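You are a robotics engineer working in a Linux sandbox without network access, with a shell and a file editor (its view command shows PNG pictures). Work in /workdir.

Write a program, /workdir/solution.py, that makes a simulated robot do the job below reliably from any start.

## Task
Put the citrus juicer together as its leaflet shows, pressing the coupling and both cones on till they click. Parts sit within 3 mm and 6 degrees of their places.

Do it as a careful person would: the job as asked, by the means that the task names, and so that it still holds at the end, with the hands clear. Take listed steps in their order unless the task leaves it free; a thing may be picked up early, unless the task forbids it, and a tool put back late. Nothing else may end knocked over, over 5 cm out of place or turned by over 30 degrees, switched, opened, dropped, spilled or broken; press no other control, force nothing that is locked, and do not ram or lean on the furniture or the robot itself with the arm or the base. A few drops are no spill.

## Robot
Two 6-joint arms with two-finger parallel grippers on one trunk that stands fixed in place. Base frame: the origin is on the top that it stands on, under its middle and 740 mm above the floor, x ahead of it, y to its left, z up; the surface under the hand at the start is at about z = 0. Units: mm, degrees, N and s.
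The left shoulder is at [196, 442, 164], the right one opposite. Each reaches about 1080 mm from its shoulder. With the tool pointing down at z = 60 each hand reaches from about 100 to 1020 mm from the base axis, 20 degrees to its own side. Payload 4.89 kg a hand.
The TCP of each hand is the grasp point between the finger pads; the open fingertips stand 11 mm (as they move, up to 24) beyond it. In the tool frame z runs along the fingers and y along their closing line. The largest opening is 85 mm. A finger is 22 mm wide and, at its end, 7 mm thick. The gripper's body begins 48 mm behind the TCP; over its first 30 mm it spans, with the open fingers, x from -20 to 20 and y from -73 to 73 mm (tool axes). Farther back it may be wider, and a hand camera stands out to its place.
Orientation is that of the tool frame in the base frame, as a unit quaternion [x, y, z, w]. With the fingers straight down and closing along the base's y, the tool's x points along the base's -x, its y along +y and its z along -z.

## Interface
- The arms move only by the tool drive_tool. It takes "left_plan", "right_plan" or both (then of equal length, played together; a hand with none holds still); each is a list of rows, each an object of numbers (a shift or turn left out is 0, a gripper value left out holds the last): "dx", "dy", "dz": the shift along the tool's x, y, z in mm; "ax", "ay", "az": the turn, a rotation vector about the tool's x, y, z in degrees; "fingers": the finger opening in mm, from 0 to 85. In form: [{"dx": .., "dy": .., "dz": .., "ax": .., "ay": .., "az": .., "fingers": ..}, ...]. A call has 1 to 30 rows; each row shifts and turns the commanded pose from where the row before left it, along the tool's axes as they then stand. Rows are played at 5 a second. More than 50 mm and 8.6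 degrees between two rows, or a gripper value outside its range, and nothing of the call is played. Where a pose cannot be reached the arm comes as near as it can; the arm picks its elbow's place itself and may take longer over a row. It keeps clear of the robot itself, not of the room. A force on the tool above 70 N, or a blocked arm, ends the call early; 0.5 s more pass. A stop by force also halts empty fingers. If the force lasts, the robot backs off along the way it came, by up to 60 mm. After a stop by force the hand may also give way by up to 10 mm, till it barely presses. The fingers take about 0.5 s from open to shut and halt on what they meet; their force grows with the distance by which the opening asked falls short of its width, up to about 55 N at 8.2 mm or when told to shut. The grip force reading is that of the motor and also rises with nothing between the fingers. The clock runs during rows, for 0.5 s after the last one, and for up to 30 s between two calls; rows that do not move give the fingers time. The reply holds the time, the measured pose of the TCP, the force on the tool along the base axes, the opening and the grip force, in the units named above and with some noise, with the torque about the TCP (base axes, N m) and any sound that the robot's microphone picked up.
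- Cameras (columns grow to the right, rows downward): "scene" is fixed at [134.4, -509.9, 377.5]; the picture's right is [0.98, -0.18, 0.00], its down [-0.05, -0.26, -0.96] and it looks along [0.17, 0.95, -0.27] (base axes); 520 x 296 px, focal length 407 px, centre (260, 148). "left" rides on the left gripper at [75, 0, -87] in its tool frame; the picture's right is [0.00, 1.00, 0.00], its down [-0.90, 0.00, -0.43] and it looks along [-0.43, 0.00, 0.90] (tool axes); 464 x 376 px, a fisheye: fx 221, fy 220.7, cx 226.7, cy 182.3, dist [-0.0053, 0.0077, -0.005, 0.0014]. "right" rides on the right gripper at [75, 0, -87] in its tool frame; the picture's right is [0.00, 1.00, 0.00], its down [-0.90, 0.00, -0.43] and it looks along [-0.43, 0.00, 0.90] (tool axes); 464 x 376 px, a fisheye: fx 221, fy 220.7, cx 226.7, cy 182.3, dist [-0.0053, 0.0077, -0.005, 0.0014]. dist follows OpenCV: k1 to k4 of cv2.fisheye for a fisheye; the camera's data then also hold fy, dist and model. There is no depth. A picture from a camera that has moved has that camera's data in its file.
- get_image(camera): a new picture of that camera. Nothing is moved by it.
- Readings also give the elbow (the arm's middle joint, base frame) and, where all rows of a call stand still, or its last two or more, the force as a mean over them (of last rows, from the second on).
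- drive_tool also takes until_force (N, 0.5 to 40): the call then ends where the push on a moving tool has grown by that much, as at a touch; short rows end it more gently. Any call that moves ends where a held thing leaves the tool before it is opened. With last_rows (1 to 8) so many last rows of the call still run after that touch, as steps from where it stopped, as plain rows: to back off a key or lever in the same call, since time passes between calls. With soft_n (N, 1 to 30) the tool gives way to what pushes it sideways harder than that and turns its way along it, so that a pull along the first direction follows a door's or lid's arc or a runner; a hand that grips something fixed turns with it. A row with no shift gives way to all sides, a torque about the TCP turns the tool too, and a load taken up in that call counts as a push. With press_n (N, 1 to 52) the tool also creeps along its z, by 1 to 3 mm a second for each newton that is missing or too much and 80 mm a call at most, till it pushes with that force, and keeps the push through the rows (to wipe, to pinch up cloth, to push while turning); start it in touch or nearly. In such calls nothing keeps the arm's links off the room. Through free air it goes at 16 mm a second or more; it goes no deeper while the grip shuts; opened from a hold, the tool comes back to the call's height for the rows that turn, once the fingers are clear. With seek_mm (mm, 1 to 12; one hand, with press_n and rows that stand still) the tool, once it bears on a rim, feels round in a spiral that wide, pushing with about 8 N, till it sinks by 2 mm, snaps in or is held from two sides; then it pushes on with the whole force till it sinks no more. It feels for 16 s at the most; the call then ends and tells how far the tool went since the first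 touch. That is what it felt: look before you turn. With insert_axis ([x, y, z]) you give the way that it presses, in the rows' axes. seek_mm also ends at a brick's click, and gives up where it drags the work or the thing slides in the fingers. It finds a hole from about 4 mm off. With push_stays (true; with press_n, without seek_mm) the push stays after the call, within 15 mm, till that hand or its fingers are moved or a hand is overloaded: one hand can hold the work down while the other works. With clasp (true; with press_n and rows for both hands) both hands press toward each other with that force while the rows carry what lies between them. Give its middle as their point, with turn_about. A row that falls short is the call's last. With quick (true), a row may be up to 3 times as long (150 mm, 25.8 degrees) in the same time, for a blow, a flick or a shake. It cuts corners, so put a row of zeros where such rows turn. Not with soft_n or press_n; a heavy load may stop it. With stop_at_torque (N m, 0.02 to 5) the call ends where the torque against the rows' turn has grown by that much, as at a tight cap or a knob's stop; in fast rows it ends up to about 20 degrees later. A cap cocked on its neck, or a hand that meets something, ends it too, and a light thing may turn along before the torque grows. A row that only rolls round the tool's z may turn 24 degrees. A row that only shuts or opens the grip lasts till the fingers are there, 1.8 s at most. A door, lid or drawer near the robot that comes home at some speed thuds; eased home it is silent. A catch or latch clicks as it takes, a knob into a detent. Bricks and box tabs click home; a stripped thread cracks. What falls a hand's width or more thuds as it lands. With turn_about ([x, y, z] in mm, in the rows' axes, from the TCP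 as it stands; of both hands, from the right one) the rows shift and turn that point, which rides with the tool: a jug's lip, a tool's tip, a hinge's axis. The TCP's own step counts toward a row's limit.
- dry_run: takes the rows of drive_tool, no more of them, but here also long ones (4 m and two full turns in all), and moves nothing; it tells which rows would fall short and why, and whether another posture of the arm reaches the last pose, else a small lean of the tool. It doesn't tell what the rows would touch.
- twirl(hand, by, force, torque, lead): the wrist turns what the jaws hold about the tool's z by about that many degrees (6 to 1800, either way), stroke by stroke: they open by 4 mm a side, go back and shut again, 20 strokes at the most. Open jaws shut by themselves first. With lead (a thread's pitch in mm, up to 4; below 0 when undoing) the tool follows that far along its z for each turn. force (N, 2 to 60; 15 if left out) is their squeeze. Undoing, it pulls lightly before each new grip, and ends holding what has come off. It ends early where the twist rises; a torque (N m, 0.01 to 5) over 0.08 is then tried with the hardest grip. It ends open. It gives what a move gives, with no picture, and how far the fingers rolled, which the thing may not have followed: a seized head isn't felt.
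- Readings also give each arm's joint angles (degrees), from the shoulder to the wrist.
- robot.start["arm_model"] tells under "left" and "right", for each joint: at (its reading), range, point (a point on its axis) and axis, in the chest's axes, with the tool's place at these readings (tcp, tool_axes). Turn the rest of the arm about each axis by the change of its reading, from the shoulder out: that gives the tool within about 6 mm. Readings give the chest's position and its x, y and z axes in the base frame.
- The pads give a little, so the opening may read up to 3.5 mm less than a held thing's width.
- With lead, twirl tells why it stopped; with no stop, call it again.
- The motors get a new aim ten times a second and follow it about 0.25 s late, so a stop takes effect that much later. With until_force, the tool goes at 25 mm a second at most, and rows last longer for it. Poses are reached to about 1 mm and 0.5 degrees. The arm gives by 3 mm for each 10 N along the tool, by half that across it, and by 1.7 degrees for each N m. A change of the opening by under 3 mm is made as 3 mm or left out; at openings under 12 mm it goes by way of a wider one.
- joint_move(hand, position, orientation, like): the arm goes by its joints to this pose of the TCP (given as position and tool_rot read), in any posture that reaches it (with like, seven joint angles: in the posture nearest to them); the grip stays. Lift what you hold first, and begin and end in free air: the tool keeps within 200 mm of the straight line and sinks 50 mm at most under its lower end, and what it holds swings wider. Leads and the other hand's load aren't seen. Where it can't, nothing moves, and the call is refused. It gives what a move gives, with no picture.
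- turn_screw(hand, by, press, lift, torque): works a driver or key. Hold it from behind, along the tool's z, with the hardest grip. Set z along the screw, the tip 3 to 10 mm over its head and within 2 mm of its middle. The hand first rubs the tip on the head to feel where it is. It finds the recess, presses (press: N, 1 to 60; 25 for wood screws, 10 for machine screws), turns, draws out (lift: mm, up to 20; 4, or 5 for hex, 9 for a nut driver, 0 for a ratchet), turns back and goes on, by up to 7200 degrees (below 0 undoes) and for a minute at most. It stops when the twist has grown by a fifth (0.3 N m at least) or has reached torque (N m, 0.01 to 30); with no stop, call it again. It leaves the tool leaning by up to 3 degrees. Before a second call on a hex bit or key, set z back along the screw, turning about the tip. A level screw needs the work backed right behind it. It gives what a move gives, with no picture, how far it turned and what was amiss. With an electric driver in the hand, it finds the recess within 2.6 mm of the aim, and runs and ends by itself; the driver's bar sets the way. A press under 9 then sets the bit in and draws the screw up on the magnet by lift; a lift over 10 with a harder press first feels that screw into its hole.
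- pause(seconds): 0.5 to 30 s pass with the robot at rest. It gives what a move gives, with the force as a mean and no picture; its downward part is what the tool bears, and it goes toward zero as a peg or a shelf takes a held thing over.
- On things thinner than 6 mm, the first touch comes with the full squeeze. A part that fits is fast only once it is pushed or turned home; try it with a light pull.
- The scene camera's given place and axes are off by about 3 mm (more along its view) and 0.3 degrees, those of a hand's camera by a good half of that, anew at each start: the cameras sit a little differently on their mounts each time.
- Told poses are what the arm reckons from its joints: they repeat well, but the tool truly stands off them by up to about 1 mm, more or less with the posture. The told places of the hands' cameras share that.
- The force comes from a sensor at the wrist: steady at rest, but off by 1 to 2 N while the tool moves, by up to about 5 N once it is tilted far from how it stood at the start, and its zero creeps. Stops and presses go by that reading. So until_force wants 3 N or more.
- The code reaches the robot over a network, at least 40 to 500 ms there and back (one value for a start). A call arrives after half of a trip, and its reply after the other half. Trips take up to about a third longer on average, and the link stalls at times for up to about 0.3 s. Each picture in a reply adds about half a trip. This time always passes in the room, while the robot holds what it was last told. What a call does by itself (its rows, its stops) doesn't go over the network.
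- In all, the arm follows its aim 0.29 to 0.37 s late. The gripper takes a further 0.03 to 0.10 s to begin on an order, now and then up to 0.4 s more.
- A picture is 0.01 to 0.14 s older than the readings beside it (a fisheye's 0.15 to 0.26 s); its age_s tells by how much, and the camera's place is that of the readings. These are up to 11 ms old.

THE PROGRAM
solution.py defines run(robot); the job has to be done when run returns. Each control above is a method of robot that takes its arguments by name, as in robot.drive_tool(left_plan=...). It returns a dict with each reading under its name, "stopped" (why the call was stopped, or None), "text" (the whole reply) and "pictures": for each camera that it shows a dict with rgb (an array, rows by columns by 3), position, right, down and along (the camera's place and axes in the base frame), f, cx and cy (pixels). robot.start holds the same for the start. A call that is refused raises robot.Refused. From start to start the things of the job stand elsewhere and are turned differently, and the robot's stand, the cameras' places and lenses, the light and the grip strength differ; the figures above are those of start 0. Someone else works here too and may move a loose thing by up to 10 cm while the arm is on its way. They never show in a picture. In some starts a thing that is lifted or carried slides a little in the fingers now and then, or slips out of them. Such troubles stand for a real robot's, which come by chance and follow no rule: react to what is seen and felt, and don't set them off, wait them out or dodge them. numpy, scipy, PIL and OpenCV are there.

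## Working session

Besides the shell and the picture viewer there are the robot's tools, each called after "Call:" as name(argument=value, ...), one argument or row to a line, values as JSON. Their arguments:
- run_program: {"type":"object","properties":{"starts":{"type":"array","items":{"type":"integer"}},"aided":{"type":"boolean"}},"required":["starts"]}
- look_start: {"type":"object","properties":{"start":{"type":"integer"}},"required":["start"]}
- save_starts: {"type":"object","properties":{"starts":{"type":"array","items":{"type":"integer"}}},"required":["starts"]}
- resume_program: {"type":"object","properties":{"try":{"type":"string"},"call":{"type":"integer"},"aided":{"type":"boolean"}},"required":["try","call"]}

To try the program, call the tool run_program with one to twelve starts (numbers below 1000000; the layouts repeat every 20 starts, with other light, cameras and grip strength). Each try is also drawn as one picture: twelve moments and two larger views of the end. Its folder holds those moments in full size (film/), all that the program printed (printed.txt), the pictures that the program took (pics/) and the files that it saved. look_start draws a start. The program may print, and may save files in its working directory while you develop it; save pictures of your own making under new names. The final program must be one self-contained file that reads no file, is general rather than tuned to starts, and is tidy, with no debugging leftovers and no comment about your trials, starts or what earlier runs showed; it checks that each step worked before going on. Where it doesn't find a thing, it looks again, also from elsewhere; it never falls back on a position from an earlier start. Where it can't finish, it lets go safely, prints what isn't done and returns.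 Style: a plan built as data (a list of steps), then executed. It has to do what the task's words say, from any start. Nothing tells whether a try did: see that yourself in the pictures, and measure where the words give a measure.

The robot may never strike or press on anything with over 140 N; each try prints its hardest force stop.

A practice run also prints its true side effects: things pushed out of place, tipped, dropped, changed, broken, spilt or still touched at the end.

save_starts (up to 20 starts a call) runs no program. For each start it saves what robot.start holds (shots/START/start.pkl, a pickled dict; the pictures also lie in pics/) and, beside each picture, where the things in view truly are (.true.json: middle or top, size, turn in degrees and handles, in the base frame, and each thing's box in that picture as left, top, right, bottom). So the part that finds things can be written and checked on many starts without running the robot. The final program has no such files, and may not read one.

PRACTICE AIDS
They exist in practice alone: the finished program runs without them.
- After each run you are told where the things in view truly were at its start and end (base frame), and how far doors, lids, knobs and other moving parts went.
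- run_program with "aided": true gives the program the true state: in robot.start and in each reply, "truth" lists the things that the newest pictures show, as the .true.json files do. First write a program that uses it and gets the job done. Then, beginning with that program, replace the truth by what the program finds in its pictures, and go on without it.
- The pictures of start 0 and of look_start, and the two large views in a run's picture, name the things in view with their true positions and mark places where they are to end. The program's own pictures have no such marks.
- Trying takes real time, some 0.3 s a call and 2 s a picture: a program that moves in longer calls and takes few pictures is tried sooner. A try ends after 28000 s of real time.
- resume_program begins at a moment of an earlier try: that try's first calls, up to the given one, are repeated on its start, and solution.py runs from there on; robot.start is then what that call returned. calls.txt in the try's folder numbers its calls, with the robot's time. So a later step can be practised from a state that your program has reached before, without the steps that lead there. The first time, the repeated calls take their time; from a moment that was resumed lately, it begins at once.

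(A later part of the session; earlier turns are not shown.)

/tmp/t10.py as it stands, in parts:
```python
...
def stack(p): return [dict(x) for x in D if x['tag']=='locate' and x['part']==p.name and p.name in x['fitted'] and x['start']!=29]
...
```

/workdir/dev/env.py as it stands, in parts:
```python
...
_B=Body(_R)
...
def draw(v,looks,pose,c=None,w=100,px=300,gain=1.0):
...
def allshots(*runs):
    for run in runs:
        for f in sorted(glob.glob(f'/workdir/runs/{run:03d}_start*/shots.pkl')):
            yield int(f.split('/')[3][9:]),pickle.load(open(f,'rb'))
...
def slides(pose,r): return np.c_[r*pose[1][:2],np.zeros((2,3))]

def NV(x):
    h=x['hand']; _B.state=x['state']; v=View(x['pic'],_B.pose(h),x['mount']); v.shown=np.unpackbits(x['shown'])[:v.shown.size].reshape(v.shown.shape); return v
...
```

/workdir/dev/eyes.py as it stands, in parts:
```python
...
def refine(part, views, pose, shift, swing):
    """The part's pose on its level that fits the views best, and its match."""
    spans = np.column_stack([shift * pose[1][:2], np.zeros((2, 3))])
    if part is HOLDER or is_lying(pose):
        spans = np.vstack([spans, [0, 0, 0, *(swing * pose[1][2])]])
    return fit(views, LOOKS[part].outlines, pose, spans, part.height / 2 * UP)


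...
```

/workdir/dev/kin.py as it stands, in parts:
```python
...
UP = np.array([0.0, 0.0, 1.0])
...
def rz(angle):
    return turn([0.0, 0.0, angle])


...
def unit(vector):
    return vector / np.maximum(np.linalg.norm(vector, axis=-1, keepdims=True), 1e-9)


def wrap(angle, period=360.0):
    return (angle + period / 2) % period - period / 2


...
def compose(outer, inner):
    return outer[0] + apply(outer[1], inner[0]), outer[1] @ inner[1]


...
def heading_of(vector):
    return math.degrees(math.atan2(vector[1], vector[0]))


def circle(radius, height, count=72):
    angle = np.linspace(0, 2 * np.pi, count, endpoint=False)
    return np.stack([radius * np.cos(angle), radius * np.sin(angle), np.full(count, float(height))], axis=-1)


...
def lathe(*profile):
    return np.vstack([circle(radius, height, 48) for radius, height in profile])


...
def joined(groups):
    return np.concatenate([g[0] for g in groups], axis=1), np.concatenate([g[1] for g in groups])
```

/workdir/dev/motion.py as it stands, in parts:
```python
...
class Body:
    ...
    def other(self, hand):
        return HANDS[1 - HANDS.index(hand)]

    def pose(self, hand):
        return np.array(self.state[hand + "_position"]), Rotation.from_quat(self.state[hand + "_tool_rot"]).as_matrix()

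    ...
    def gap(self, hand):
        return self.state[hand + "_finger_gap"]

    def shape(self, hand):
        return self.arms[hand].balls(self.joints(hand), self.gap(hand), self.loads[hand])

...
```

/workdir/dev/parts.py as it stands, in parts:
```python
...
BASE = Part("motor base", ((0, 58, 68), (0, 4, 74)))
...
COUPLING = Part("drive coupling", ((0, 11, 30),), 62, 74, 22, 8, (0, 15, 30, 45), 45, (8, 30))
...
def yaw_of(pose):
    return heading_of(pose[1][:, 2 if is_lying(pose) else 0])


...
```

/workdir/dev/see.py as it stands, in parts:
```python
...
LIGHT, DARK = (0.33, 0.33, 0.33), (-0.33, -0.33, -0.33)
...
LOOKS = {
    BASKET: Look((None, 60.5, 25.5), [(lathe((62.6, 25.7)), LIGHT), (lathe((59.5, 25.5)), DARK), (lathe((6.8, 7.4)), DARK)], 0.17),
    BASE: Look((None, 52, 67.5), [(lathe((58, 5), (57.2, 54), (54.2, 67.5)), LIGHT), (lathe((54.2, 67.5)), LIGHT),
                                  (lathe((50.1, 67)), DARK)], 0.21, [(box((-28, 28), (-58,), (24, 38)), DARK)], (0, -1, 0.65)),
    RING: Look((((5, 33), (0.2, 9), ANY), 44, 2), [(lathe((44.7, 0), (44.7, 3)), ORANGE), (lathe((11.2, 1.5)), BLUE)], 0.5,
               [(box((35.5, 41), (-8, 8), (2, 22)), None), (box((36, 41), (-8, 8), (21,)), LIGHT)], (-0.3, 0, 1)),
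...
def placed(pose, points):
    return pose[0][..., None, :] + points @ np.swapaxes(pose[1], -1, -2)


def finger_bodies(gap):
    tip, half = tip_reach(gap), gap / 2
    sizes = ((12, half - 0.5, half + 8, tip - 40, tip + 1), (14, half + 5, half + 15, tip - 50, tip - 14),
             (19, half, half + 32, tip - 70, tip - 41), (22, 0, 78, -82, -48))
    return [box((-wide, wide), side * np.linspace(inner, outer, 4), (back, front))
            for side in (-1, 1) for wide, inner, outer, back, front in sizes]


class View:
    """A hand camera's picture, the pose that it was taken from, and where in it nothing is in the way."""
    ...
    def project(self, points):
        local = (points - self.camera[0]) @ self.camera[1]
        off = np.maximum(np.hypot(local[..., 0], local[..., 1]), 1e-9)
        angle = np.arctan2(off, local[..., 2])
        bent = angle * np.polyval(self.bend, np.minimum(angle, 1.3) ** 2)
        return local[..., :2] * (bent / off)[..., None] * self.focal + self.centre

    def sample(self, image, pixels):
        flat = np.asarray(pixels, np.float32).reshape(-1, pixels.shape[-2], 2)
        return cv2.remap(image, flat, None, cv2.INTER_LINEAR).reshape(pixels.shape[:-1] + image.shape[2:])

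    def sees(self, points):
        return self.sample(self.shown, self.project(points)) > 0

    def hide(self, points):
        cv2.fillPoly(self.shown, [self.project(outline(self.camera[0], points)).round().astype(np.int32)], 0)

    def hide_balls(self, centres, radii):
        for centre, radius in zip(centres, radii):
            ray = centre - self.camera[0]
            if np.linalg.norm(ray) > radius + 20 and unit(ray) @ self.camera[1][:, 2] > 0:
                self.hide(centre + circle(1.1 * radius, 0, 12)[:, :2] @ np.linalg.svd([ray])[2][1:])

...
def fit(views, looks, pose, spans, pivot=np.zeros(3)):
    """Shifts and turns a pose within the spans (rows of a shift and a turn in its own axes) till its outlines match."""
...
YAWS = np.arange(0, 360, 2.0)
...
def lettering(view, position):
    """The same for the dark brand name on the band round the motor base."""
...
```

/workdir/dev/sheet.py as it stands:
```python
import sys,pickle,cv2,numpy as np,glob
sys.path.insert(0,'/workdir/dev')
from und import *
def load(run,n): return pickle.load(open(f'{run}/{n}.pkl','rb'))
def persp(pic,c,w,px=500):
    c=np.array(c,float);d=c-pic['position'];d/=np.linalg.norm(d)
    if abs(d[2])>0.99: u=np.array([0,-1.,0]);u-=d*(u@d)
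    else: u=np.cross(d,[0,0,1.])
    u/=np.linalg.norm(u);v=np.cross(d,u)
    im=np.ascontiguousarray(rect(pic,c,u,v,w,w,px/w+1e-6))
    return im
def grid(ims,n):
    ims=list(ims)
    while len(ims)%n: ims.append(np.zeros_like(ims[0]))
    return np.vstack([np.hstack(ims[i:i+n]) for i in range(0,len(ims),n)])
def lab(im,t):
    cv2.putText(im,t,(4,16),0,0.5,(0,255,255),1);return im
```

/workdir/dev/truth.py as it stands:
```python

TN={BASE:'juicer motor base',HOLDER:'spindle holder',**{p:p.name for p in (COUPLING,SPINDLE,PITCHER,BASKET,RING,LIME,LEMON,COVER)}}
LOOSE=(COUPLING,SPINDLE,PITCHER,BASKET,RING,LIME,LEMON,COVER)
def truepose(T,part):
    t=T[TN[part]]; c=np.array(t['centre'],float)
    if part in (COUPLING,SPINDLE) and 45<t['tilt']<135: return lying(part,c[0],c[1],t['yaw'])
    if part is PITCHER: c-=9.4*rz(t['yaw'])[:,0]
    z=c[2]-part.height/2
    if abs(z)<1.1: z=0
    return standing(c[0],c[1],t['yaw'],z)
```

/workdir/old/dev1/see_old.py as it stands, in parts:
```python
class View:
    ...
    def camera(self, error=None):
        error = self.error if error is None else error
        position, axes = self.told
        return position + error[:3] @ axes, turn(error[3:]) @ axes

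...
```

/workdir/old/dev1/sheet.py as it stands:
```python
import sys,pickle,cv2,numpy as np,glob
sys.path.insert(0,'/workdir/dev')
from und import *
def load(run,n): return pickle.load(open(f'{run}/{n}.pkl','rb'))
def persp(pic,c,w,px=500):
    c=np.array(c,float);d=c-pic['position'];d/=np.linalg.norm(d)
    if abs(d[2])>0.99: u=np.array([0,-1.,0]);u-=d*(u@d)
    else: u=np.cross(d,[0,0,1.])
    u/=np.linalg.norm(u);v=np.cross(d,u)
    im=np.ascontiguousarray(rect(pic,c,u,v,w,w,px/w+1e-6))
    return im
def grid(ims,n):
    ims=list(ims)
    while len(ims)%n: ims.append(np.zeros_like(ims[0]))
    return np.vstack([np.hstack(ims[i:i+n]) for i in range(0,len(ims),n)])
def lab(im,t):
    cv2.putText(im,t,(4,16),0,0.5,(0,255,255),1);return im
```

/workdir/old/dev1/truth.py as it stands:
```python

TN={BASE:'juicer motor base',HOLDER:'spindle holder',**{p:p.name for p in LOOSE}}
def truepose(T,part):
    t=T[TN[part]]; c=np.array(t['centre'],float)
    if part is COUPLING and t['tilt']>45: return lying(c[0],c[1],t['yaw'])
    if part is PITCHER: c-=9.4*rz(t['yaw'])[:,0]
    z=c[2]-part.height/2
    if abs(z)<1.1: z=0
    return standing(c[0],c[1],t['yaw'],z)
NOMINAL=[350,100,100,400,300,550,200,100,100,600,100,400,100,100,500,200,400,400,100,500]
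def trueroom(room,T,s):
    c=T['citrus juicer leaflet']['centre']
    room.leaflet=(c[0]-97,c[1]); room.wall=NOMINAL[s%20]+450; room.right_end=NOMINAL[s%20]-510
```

View /workdir/v/a.png

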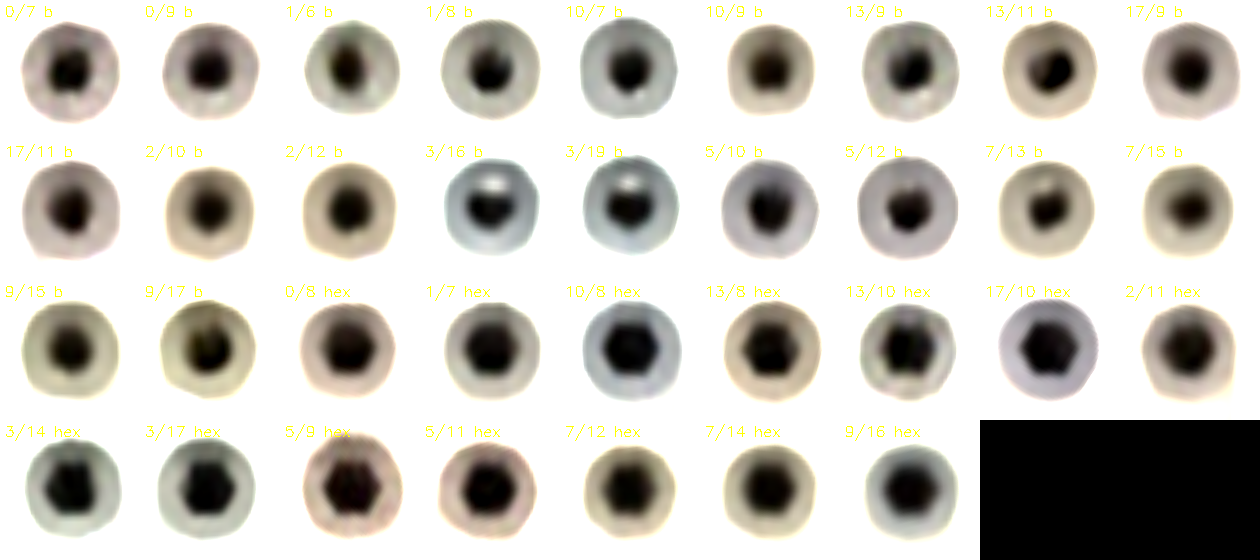

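```bash
cd /workdir; cat > /tmp/c3.py <<'E'
exec(open('/workdir/dev/env.py').read())
D=pickle.load(open('/tmp/cpl.pkl','rb')); ims=[]
for s,i,x,hexend,p in sorted(D,key=lambda d:d[3]):
    v=NV(x); 
    if v.sees(p[0][None])[0]==0: v.shown[:]=1
    ray=unit(v.camera[0]-placed(p,np.array([[0,0,30.]]))[0])
    if ray@p[1][:,2]<0.4: continue
    seen,score=fit([v],LOOKS[COUPLING].outlines,p,np.eye(2,6)*5)
    out=[]
    for r in (5.6,5.9):
        so,hx=fit([v],[(circle(r,30,6)@rz(30),DARK)],compose(seen,(np.zeros(3),rz(17))),[[1.5,0,0,0,0,0],[0,1.5,0,0,0,0],[0,0,0,0,0,30]])
        out+=[hx,(heading_of((seen[1].T@so[1])[:,0])+30)%60-30]
    b=fit([v],[(lathe((3.7,30)),DARK)],seen,np.eye(2,6)*1.5)[1]
    ring=v.sample(v.rgb,v.project(placed((so[0],seen[1]),circle(5.2,30,60)))[None]).mean(axis=-1)[0]
    h=np.fft.rfft(ring)[6]
    print(s,i,'hex ' if hexend else 'bore',np.round(out,2),'%.2f'%b,'diff %.2f %.2f'%(out[0]-b,out[2]-b),'harm %.0f %.2f'%(np.degrees(np.angle(h))/6,abs(h)/30/ring.mean()))
E
python3 /tmp/c3.py
```

```text
0 7 bore [0.42 5.37 0.36 7.34] 0.54 diff -0.12 -0.19 harm -1 0.04
0 9 bore [ 0.41 17.42  0.34 19.87] 0.57 diff -0.17 -0.23 harm 1 0.01
1 6 bore [ 0.35 21.26  0.31 23.79] 0.57 diff -0.22 -0.26 harm 22 0.02
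1 8 bore [ 0.4  15.96  0.34 14.02] 0.55 diff -0.14 -0.21 harm -14 0.03
10 7 bore [ 0.41 18.04  0.34 19.39] 0.58 diff -0.17 -0.24 harm -20 0.04
10 9 bore [0.42 8.49 0.36 8.95] 0.57 diff -0.15 -0.21 harm -4 0.02
13 9 bore [ 0.41 20.53  0.35 19.78] 0.52 diff -0.11 -0.17 harm -23 0.02
13 11 bore [ 0.4   7.66  0.34 19.84] 0.51 diff -0.11 -0.17 harm 28 0.02
17 9 bore [0.42 8.77 0.36 8.45] 0.60 diff -0.17 -0.24 harm 1 0.01
17 11 bore [ 0.44  8.45  0.37 11.69] 0.57 diff -0.13 -0.20 harm 3 0.02
2 10 bore [ 0.42 18.95  0.36 20.18] 0.62 diff -0.20 -0.26 harm -28 0.02
2 12 bore [ 0.47 11.71  0.39 16.4 ] 0.61 diff -0.15 -0.22 harm -15 0.01
3 16 bore [0.34 8.69 0.27 7.27] 0.54 diff -0.20 -0.27 harm 10 0.02
3 19 bore [ 0.36 10.24  0.3  20.67] 0.55 diff -0.19 -0.25 harm -21 0.02
5 10 bore [ 0.46 18.1   0.4  20.88] 0.54 diff -0.08 -0.15 harm -3 0.00
5 12 bore [ 0.39  6.8   0.32 11.26] 0.58 diff -0.18 -0.26 harm -6 0.01
7 13 bore [ 0.31 16.43  0.27 18.65] 0.59 diff -0.29 -0.32 harm -14 0.02
7 15 bore [ 0.38 13.53  0.34 13.77] 0.62 diff -0.24 -0.28 harm -14 0.01
9 15 bore [ 0.46 15.29  0.4  15.62] 0.55 diff -0.09 -0.16 harm 20 0.01
9 17 bore [0.46 8.72 0.4  6.86] 0.47 diff -0.01 -0.06 harm -11 0.01
0 8 hex  [ 0.58 11.2   0.56  9.55] 0.43 diff 0.15 0.13 harm 0 0.07
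1 7 hex  [ 0.62 11.75  0.59  4.41] 0.41 diff 0.21 0.19 harm -0 0.07
10 8 hex  [0.64 6.46 0.63 7.15] 0.36 diff 0.28 0.27 harm 1 0.11
13 8 hex  [0.59 0.76 0.59 3.45] 0.39 diff 0.21 0.20 harm -0 0.12
13 10 hex  [0.58 0.58 0.55 4.41] 0.41 diff 0.17 0.14 harm 1 0.11
17 10 hex  [ 0.62  3.62  0.63 -1.51] 0.39 diff 0.23 0.24 harm -0 0.15
2 11 hex  [0.57 9.64 0.54 8.14] 0.43 diff 0.15 0.12 harm 2 0.04
3 14 hex  [0.59 4.41 0.56 4.41] 0.39 diff 0.20 0.17 harm -2 0.10
3 17 hex  [0.58 6.92 0.56 6.92] 0.37 diff 0.21 0.19 harm -0 0.15
5 9 hex  [0.58 4.84 0.6  2.69] 0.35 diff 0.24 0.25 harm -1 0.19
5 11 hex  [0.6  7.68 0.58 5.76] 0.38 diff 0.23 0.20 harm 0 0.08
7 12 hex  [0.59 5.78 0.56 4.41] 0.45 diff 0.13 0.11 harm 1 0.08
7 14 hex  [0.61 6.07 0.57 4.67] 0.48 diff 0.13 0.10 harm 1 0.07
9 16 hex  [0.63 6.41 0.6  6.9 ] 0.49 diff 0.14 0.11 harm -0 0.07
```

```bash
cd /workdir; cat > /tmp/b1.py <<'E'
exec(open('/workdir/dev/env.py').read())
ims=[]; D=[]
for s,S in allshots(22):
    for i,x in enumerate(S):
        if x['tag'].startswith('orient:base'):
            v=NV(x); t=truepose(x['truth'],BASE)
            a=wrap(heading_of(v.camera[0]-t[0])-yaw_of(t)+90)
            D.append((s,i,x))
            im=draw(v,[],t,t[0]+30*UP,w=170,px=220)
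            ims.append(lab(im,f'{s}/{i} off {a:.0f}'))
cv2.imwrite('/workdir/v/a.png',grid(ims,7)); pickle.dump(D,open('/tmp/base.pkl','wb'))
E
python3 /tmp/b1.py
```

```text
(no output)
```

View /workdir/v/a.png

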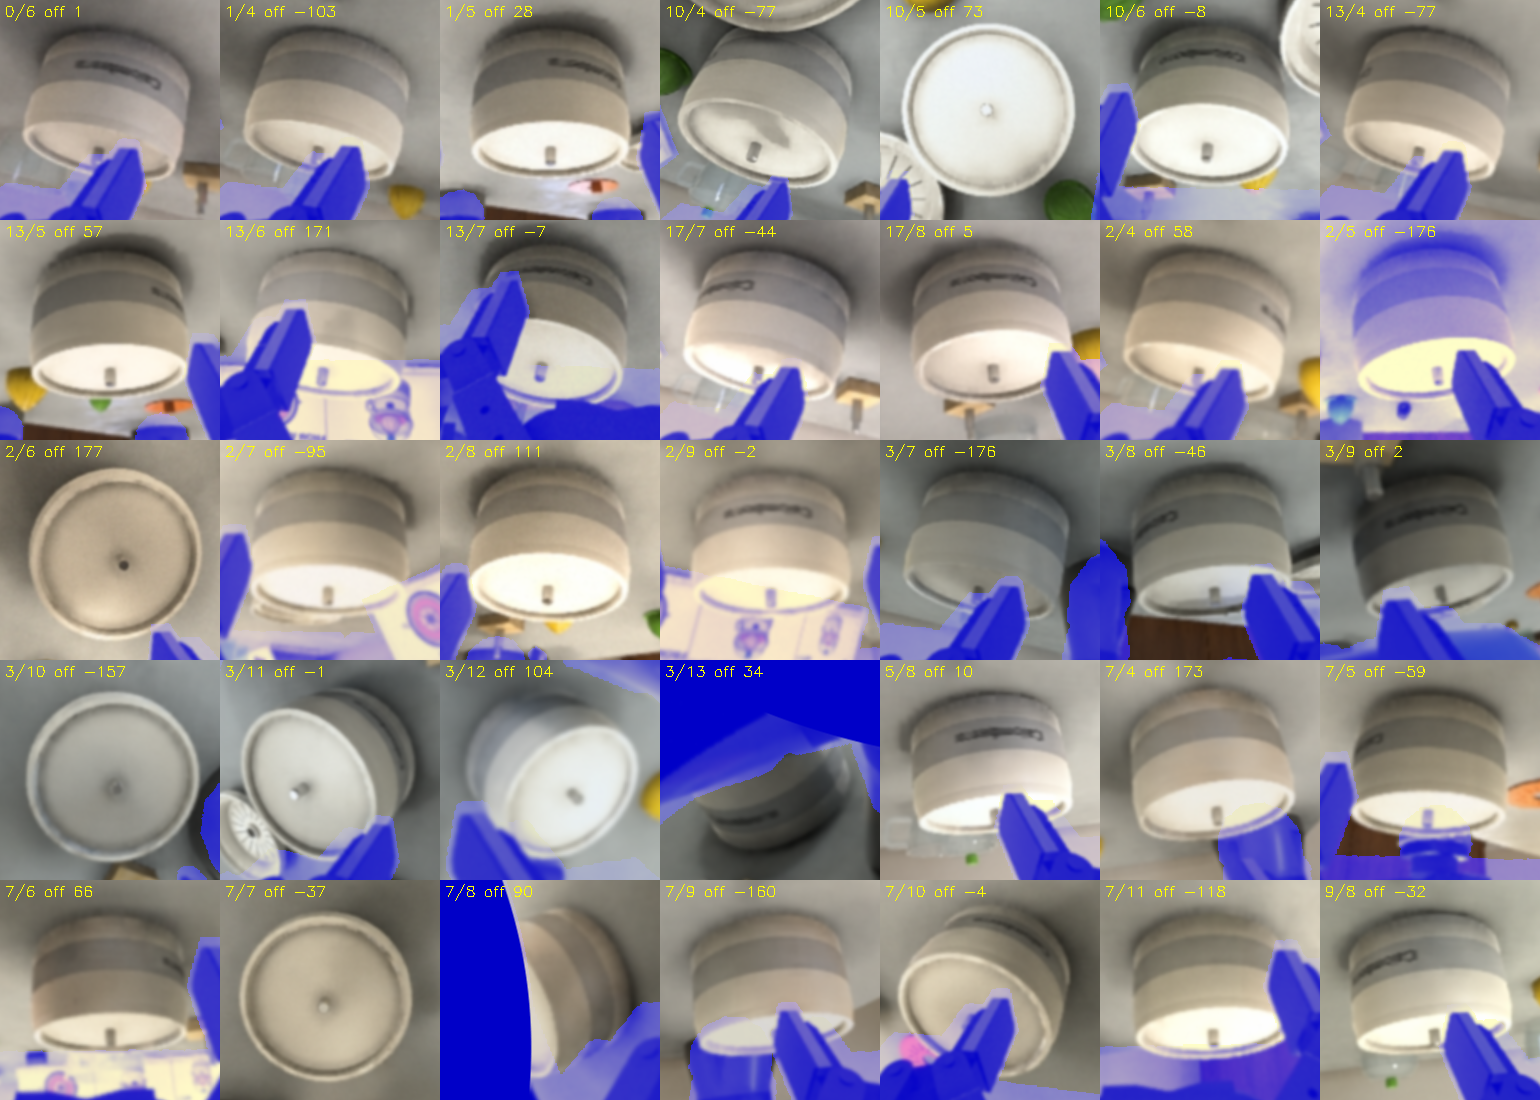

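```bash
cd /workdir; cat > /tmp/b2.py <<'E'
exec(open('/workdir/dev/env.py').read())
D=pickle.load(open('/tmp/base.pkl','rb'))
def NV2(x):
    h=x['hand']; _B.state=x['state']; v=View(x['pic'],_B.pose(h),x['mount'])
    for b in finger_bodies(_B.gap(h)): v.hide(placed(v.tool,b))
    balls=joined(_B.shape(h)[:5]+_B.shape(_B.other(h))); v.hide_balls(balls[0][0],balls[1]); return v
sil=lathe((58, 5), (57.2, 54), (54.2, 67.5))
M={'old':LOOKS[BASE].outlines,'rings':LOOKS[BASE].outlines[1:],'none':[(sil,None)]+LOOKS[BASE].outlines[1:],
 'lim':[(lathe((54.2,67.5)),LIGHT),(lathe((50.1,67)),DARK),(lathe((50.1,62)),LIGHT)],
 'lim2':[(sil,None),(lathe((54.2,67.5)),LIGHT),(lathe((50.1,67)),DARK),(lathe((49.5,62)),LIGHT)]}
R={k:[] for k in M}; ims=[]
for s,i,x in D:
    v=NV2(x); t=truepose(x['truth'],BASE); d=unit((t[0]-v.camera[0])*[1,1,0]); el=np.degrees(np.arcsin(unit(v.camera[0]-t[0]-60*UP)[2]))
    row=[]
    for k,m in M.items():
        p,sc=fit([v],m,(t[0]+[2,-2,0],t[1]),slides(t,8)); e=p[0]-t[0]; row.append('%s %.2f %4.1f %4.1f'%(k,sc,e@d,np.cross(d,e)[2])); R[k].append((el,sc,e@d,np.cross(d,e)[2]))
    print(s,i,'el %.0f'%el,' | '.join(row))
    if el<50: ims.append(draw(v,M['lim2'],t,t[0]+40*UP,w=150,px=380))
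for k in M:
    a=np.array(R[k]); a=a[a[:,0]<55]; print(k,np.median(a,0).round(2),np.percentile(np.abs(a),90,axis=0).round(2))
cv2.imwrite('/workdir/v/a.png',grid(ims[:24:3],4))
E
python3 /tmp/b2.py
```

```text
0 6 el 20 old 0.32  2.8 -0.7 | rings 0.30  3.0 -0.7 | none 0.27  0.3 -0.6 | lim 0.30  2.8 -0.5 | lim2 0.28  0.7 -0.6
1 4 el 20 old 0.43  1.4 -1.0 | rings 0.39  2.1 -0.8 | none 0.38  1.2 -1.0 | lim 0.33  1.9 -1.1 | lim2 0.36  1.2 -1.0
1 5 el 23 old 0.30  0.7 -0.1 | rings 0.38  1.0 -0.3 | none 0.32  0.2 -0.0 | lim 0.39  0.6 -0.4 | lim2 0.36  0.3 -0.1
10 4 el 28 old 0.51  0.8 -0.3 | rings 0.53  0.8 -0.0 | none 0.47  0.6 -0.3 | lim 0.44  0.7 -0.2 | lim2 0.44  0.5 -0.3
10 5 el 87 old 0.74 -0.1  0.1 | rings 0.72 -0.1  0.1 | none 0.72 -0.1  0.1 | lim 0.52 -0.2  0.3 | lim2 0.66 -0.1  0.1
10 6 el 32 old 0.45  1.2  0.3 | rings 0.50  1.2  0.3 | none 0.43  1.0 -0.1 | lim 0.49  1.2  0.2 | lim2 0.46  1.1 -0.2
13 4 el 20 old 0.37  2.8 -0.7 | rings 0.38  3.5 -0.4 | none 0.32  3.1 -0.9 | lim 0.35  3.3 -0.4 | lim2 0.32  2.5 -0.7
13 5 el 22 old 0.27  2.9 -1.0 | rings 0.38  3.0 -1.0 | none 0.30  2.8 -0.8 | lim 0.41  2.9 -1.0 | lim2 0.36  3.1 -0.9
13 6 el 21 old 0.28  1.9 -0.5 | rings 0.34  3.0 -0.3 | none 0.26  0.6 -0.4 | lim 0.38  2.4 -0.7 | lim2 0.31  0.7 -0.7
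13 7 el 33 old 0.37  0.6 -0.3 | rings 0.41  1.7  0.3 | none 0.35  0.6 -0.3 | lim 0.45  2.5  1.3 | lim2 0.35  1.9  1.1
17 7 el 19 old 0.25 -0.1 -0.8 | rings 0.26  3.8  0.5 | none 0.26  4.8  0.7 | lim 0.26  3.2  0.1 | lim2 0.28  5.4  0.4
17 8 el 28 old 0.39  0.2  0.2 | rings 0.40  0.5  0.9 | none 0.34  0.4  0.0 | lim 0.39  0.5  0.9 | lim2 0.37  0.4  0.4
2 4 el 20 old 0.35  4.6 -1.2 | rings 0.34  5.0 -0.9 | none 0.31  5.7 -1.9 | lim 0.34  4.8 -0.8 | lim2 0.32  6.5 -1.5
2 5 el 24 old 0.27  1.4  0.7 | rings 0.38  1.7  0.7 | none 0.30  1.2  0.5 | lim 0.38  1.8  0.8 | lim2 0.32  1.5  0.8
2 6 el 70 old 0.60  0.5  0.7 | rings 0.60  0.7  0.6 | none 0.56  0.3  0.8 | lim 0.31 -0.1  0.8 | lim2 0.39  0.2  0.7
2 7 el 21 old 0.28  0.3 -0.4 | rings 0.30  0.7 -0.6 | none 0.27 -0.1 -0.6 | lim 0.35  0.5 -0.5 | lim2 0.34 -0.3 -0.5
2 8 el 27 old 0.39  0.6  0.4 | rings 0.42  0.7  0.7 | none 0.35  0.6  0.5 | lim 0.43  0.8  0.6 | lim2 0.40  0.7  0.2
2 9 el 21 old 0.26  3.8  0.6 | rings 0.28  4.2  0.4 | none 0.24  3.4  1.3 | lim 0.35  4.2  0.4 | lim2 0.31  3.5  1.1
3 7 el 20 old 0.33  0.0 -1.0 | rings 0.28  1.8 -0.8 | none 0.31 -0.2 -1.1 | lim 0.29  1.4 -0.8 | lim2 0.31 -0.2 -1.1
3 8 el 20 old 0.31  2.4 -0.7 | rings 0.34  2.5 -0.3 | none 0.29  1.7 -0.5 | lim 0.35  2.3  0.2 | lim2 0.33  1.6 -0.4
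3 9 el 19 old 0.14  2.3  0.8 | rings 0.26  2.3  0.4 | none 0.24  0.9  0.6 | lim 0.25  2.6 -0.2 | lim2 0.25  1.5  0.3
3 10 el 71 old 0.70  0.2 -0.2 | rings 0.66  0.2  0.1 | none 0.68  0.2 -0.2 | lim 0.30 -1.6 -0.4 | lim2 0.45  0.4 -0.3
3 11 el 45 old 0.56  1.2 -0.0 | rings 0.65  1.2 -0.2 | none 0.56  1.0 -0.0 | lim 0.58  0.9  0.2 | lim2 0.52  0.9  0.1
3 12 el 44 old 0.51  1.1 -0.5 | rings 0.51  1.1 -0.5 | none 0.49  1.4 -0.9 | lim 0.49  0.4 -0.6 | lim2 0.48  0.7 -0.6
3 13 el 25 old 0.44  1.6  2.0 | rings 0.00  6.8 -15.9 | none 0.35 -6.6  2.1 | lim 0.00  6.8 -15.9 | lim2 0.23 -7.1  2.0
5 8 el 15 old 0.32  0.0  0.3 | rings 0.28  2.2  0.5 | none 0.30 -0.4  0.1 | lim 0.32  2.1  0.4 | lim2 0.33  0.1  0.1
7 4 el 22 old 0.37  1.6 -0.5 | rings 0.35  1.9 -0.1 | none 0.34  1.4 -0.5 | lim 0.37  2.1  0.1 | lim2 0.36  1.8 -0.3
7 5 el 19 old 0.24  5.5  1.0 | rings 0.31  4.7 -0.1 | none 0.27  4.8  0.0 | lim 0.37  4.7 -0.1 | lim2 0.34  6.2 -0.9
7 6 el 17 old 0.19  2.4 -0.2 | rings 0.29  3.1 -0.5 | none 0.25  1.7 -0.3 | lim 0.31  2.6 -0.8 | lim2 0.29  1.4 -0.4
7 7 el 74 old 0.71  1.3 -1.6 | rings 0.69  1.4 -1.8 | none 0.69  1.3 -1.6 | lim 0.38  0.9 -1.8 | lim2 0.49  1.1 -1.7
7 8 el 28 old 0.29  2.5  0.4 | rings 0.24  3.1  1.0 | none 0.29  2.3 -0.5 | lim 0.37  5.4  3.4 | lim2 0.36  4.6  2.6
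7 9 el 16 old 0.28  6.6  2.7 | rings 0.27  3.5  1.2 | none 0.26  6.5  2.4 | lim 0.25  3.0  0.4 | lim2 0.25  7.4  2.1
7 10 el 43 old 0.64  1.9 -1.1 | rings 0.68  2.1 -1.1 | none 0.60  1.9 -0.8 | lim 0.55  1.9 -1.1 | lim2 0.51  1.7 -0.8
7 11 el 20 old 0.22  4.4 -0.7 | rings 0.28  4.4 -0.3 | none 0.26  4.3 -0.8 | lim 0.31  5.4 -0.6 | lim2 0.30  8.2 -1.5
9 8 el 15 old 0.33 -1.6 -0.5 | rings 0.27  0.7 -0.1 | none 0.31 -1.7 -0.7 | lim 0.31  0.8  0.3 | lim2 0.33 -1.3 -0.5
old [20.58  0.32  1.56 -0.35] [33.12  0.51  4.36  1.09]
rings [20.58  0.34  2.24 -0.25] [33.12  0.51  4.42  1.05]
none [20.58  0.31  1.19 -0.35] [33.12  0.47  4.85  1.25]
lim [20.58  0.35  2.26 -0.16] [33.12  0.49  4.78  1.09]
lim2 [20.58  0.33  1.39 -0.33] [33.12  0.46  6.46  1.47]
```

View /workdir/v/a.png

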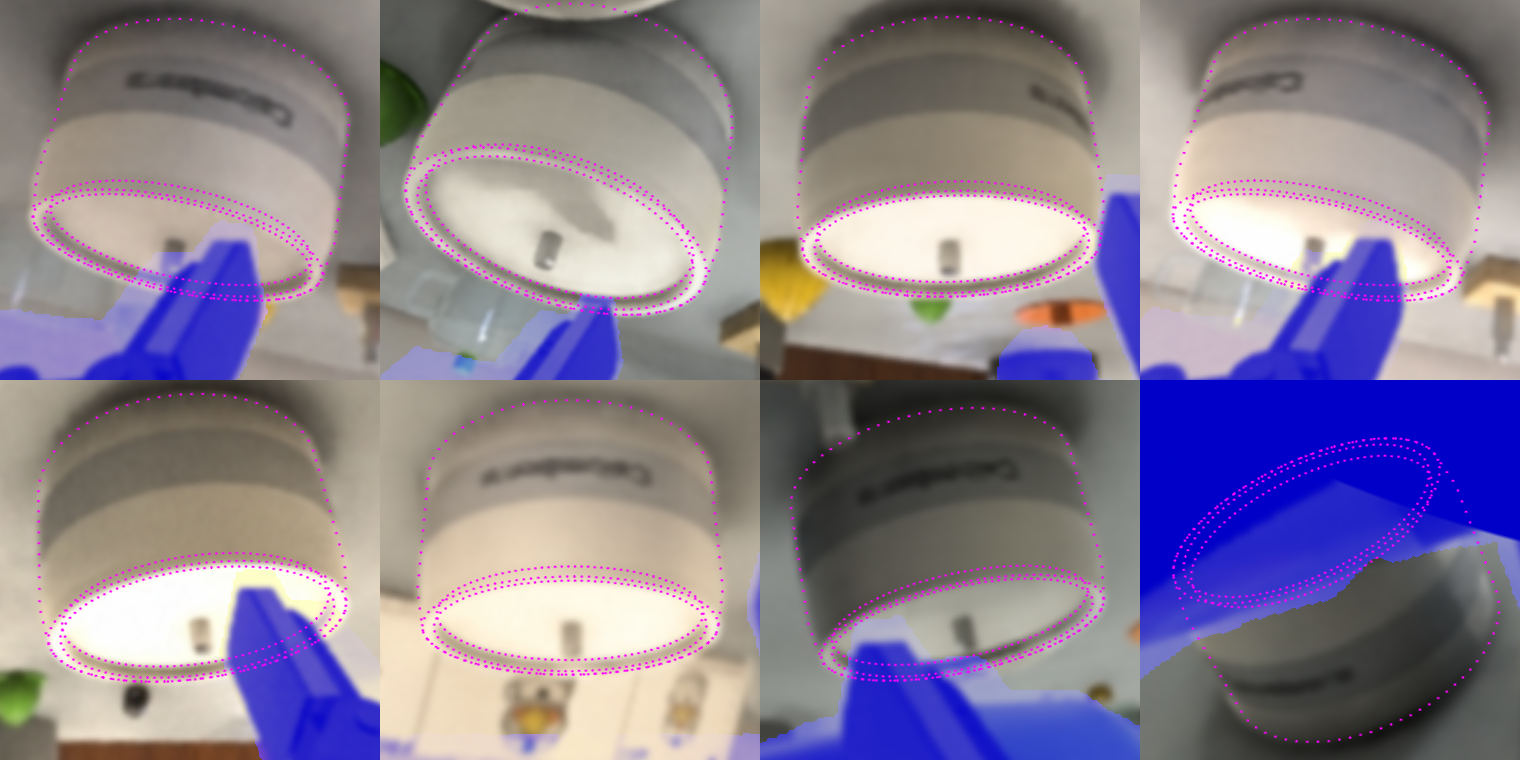

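```bash
cd /workdir; cat > /tmp/b3.py <<'E'
exec(open('/workdir/dev/env.py').read())
D=pickle.load(open('/tmp/base.pkl','rb'))
def NV2(x):
    h=x['hand']; _B.state=x['state']; v=View(x['pic'],_B.pose(h),x['mount'])
    for b in finger_bodies(_B.gap(h)): v.hide(placed(v.tool,b))
    balls=joined(_B.shape(h)[:5]+_B.shape(_B.other(h))); v.hide_balls(balls[0][0],balls[1]); return v
def lettering2(view, position):
    rings = position + np.stack([circle(57.8, height, len(YAWS)) for height in range(16, 47)]) @ rz(90)
    rays = view.camera[0] - rings[15]
    sharpness = (unit(rays) * unit((rings[15] - position) * [1, 1, 0])).sum(axis=-1) * view.focal[0] / np.linalg.norm(rays, axis=-1)
    weight = view.sees(rings[6:-6]).all(axis=0) * np.clip(4 * sharpness - 1.0, 0, 1)
    light = view.sample(view.rgb, view.project(rings)).mean(axis=-1) + 1
    dips = 1 - light / ndimage.grey_closing(light, (11, 1))
    dark = np.clip(dips[11:20].max(axis=0) / 0.13, 0, 1)
    return 40 * ndimage.uniform_filter1d([weight * (2 * dark - 1), weight], 29, mode="wrap"),light,dark,weight
ims=[]
for s,i,x in D:
    v=NV2(x); t=truepose(x['truth'],BASE); a=wrap(heading_of(v.camera[0]-t[0])-yaw_of(t)+90)
    p,sc=refine(BASE,[v],(t[0]+[2,-2,0],t[1]),8,0)
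    row=[]
    r2,light,dark,w=lettering2(v,p[0])
    for total,count in (lettering(v,p[0]),r2):
        score=total/(count+20); b=score.argmax(); row.append('err %4.0f score %.2f count %2.0f'%(wrap(YAWS[b]-yaw_of(t)),score[b],count[b]))
    print(s,i,'off %4.0f'%a,' | '.join(row))
    k=90-int(round(yaw_of(t)/2))
    im=np.vstack([np.roll(light*(w>0),k,1)/light[:,w>0].max(initial=1)*255,np.roll(dark*(w>0),k)[None].repeat(4,0)*255,np.roll(w,k)[None].repeat(3,0)*255]).astype(np.uint8)
    ims.append(cv2.resize(im,None,fx=2,fy=2))
cv2.imwrite('/workdir/v/a.png',grid(ims,4))
E
python3 /tmp/b3.py
```

```text
0 6 off    1 err    0 score 0.55 count 40 | err    0 score 0.67 count 40
1 4 off -103 err  -20 score 0.00 count -0 | err  -16 score 0.00 count  0
1 5 off   28 err    0 score 0.57 count 33 | err    0 score 0.64 count 35
10 4 off  -77 err    3 score -0.00 count  0 | err    3 score 0.01 count  0
10 5 off   73 err  -75 score 0.00 count  0 | err  -75 score 0.00 count  0
10 6 off   -8 err    1 score 0.34 count 39 | err    1 score 0.67 count 40
13 4 off  -77 err    2 score 0.01 count  1 | err    0 score 0.08 count  2
13 5 off   57 err  140 score 0.00 count -0 | err   -2 score 0.43 count 15
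13 6 off  171 err  -78 score 0.00 count  0 | err  -78 score 0.00 count  0
13 7 off   -7 err    0 score 0.58 count 32 | err    0 score 0.61 count 32
17 7 off  -44 err    1 score 0.47 count 22 | err    1 score 0.55 count 24
17 8 off    5 err   -1 score 0.64 count 40 | err   -1 score 0.66 count 40
2 4 off   58 err  143 score -0.00 count  0 | err   -1 score 0.41 count 15
2 5 off -176 err  -93 score 0.00 count -0 | err   57 score 0.00 count  0
2 6 off  177 err   57 score 0.00 count  0 | err   57 score 0.00 count  0
2 7 off  -95 err   57 score 0.00 count  0 | err   -7 score 0.00 count  0
2 8 off  111 err -167 score 0.00 count -0 | err -163 score 0.00 count -0
2 9 off   -2 err    1 score 0.49 count 40 | err    1 score 0.67 count 40
3 7 off -176 err  -91 score 0.00 count -0 | err  -89 score 0.00 count  0
3 8 off  -46 err    9 score 0.42 count 15 | err   -1 score 0.54 count 24
3 9 off    2 err   -1 score 0.17 count 40 | err    1 score 0.67 count 40
3 10 off -157 err -177 score 0.00 count  0 | err -177 score 0.00 count  0
3 11 off   -1 err -177 score 0.00 count  0 | err   -1 score 0.59 count 35
3 12 off  104 err  171 score 0.00 count -0 | err  177 score 0.00 count -0
3 13 off   34 err   -1 score 0.53 count 22 | err   -1 score 0.56 count 26
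5 8 off   10 err    1 score 0.62 count 40 | err    1 score 0.65 count 40
7 4 off  173 err -104 score -0.00 count  0 | err -100 score 0.00 count  0
7 5 off  -59 err  168 score 0.00 count  0 | err    4 score 0.38 count 12
7 6 off   66 err   -2 score 0.24 count  6 | err    0 score 0.33 count 10
7 7 off  -37 err  168 score 0.00 count  0 | err  168 score 0.00 count  0
7 8 off   90 err  170 score 0.00 count  0 | err  174 score 0.00 count  0
7 9 off -160 err  -74 score 0.00 count -0 | err  -70 score -0.00 count  0
7 10 off   -4 err   10 score 0.34 count 30 | err    0 score 0.63 count 38
7 11 off -118 err  -34 score 0.00 count -0 | err  -30 score 0.00 count -0
9 8 off  -32 err    1 score 0.61 count 32 | err    1 score 0.63 count 34
```

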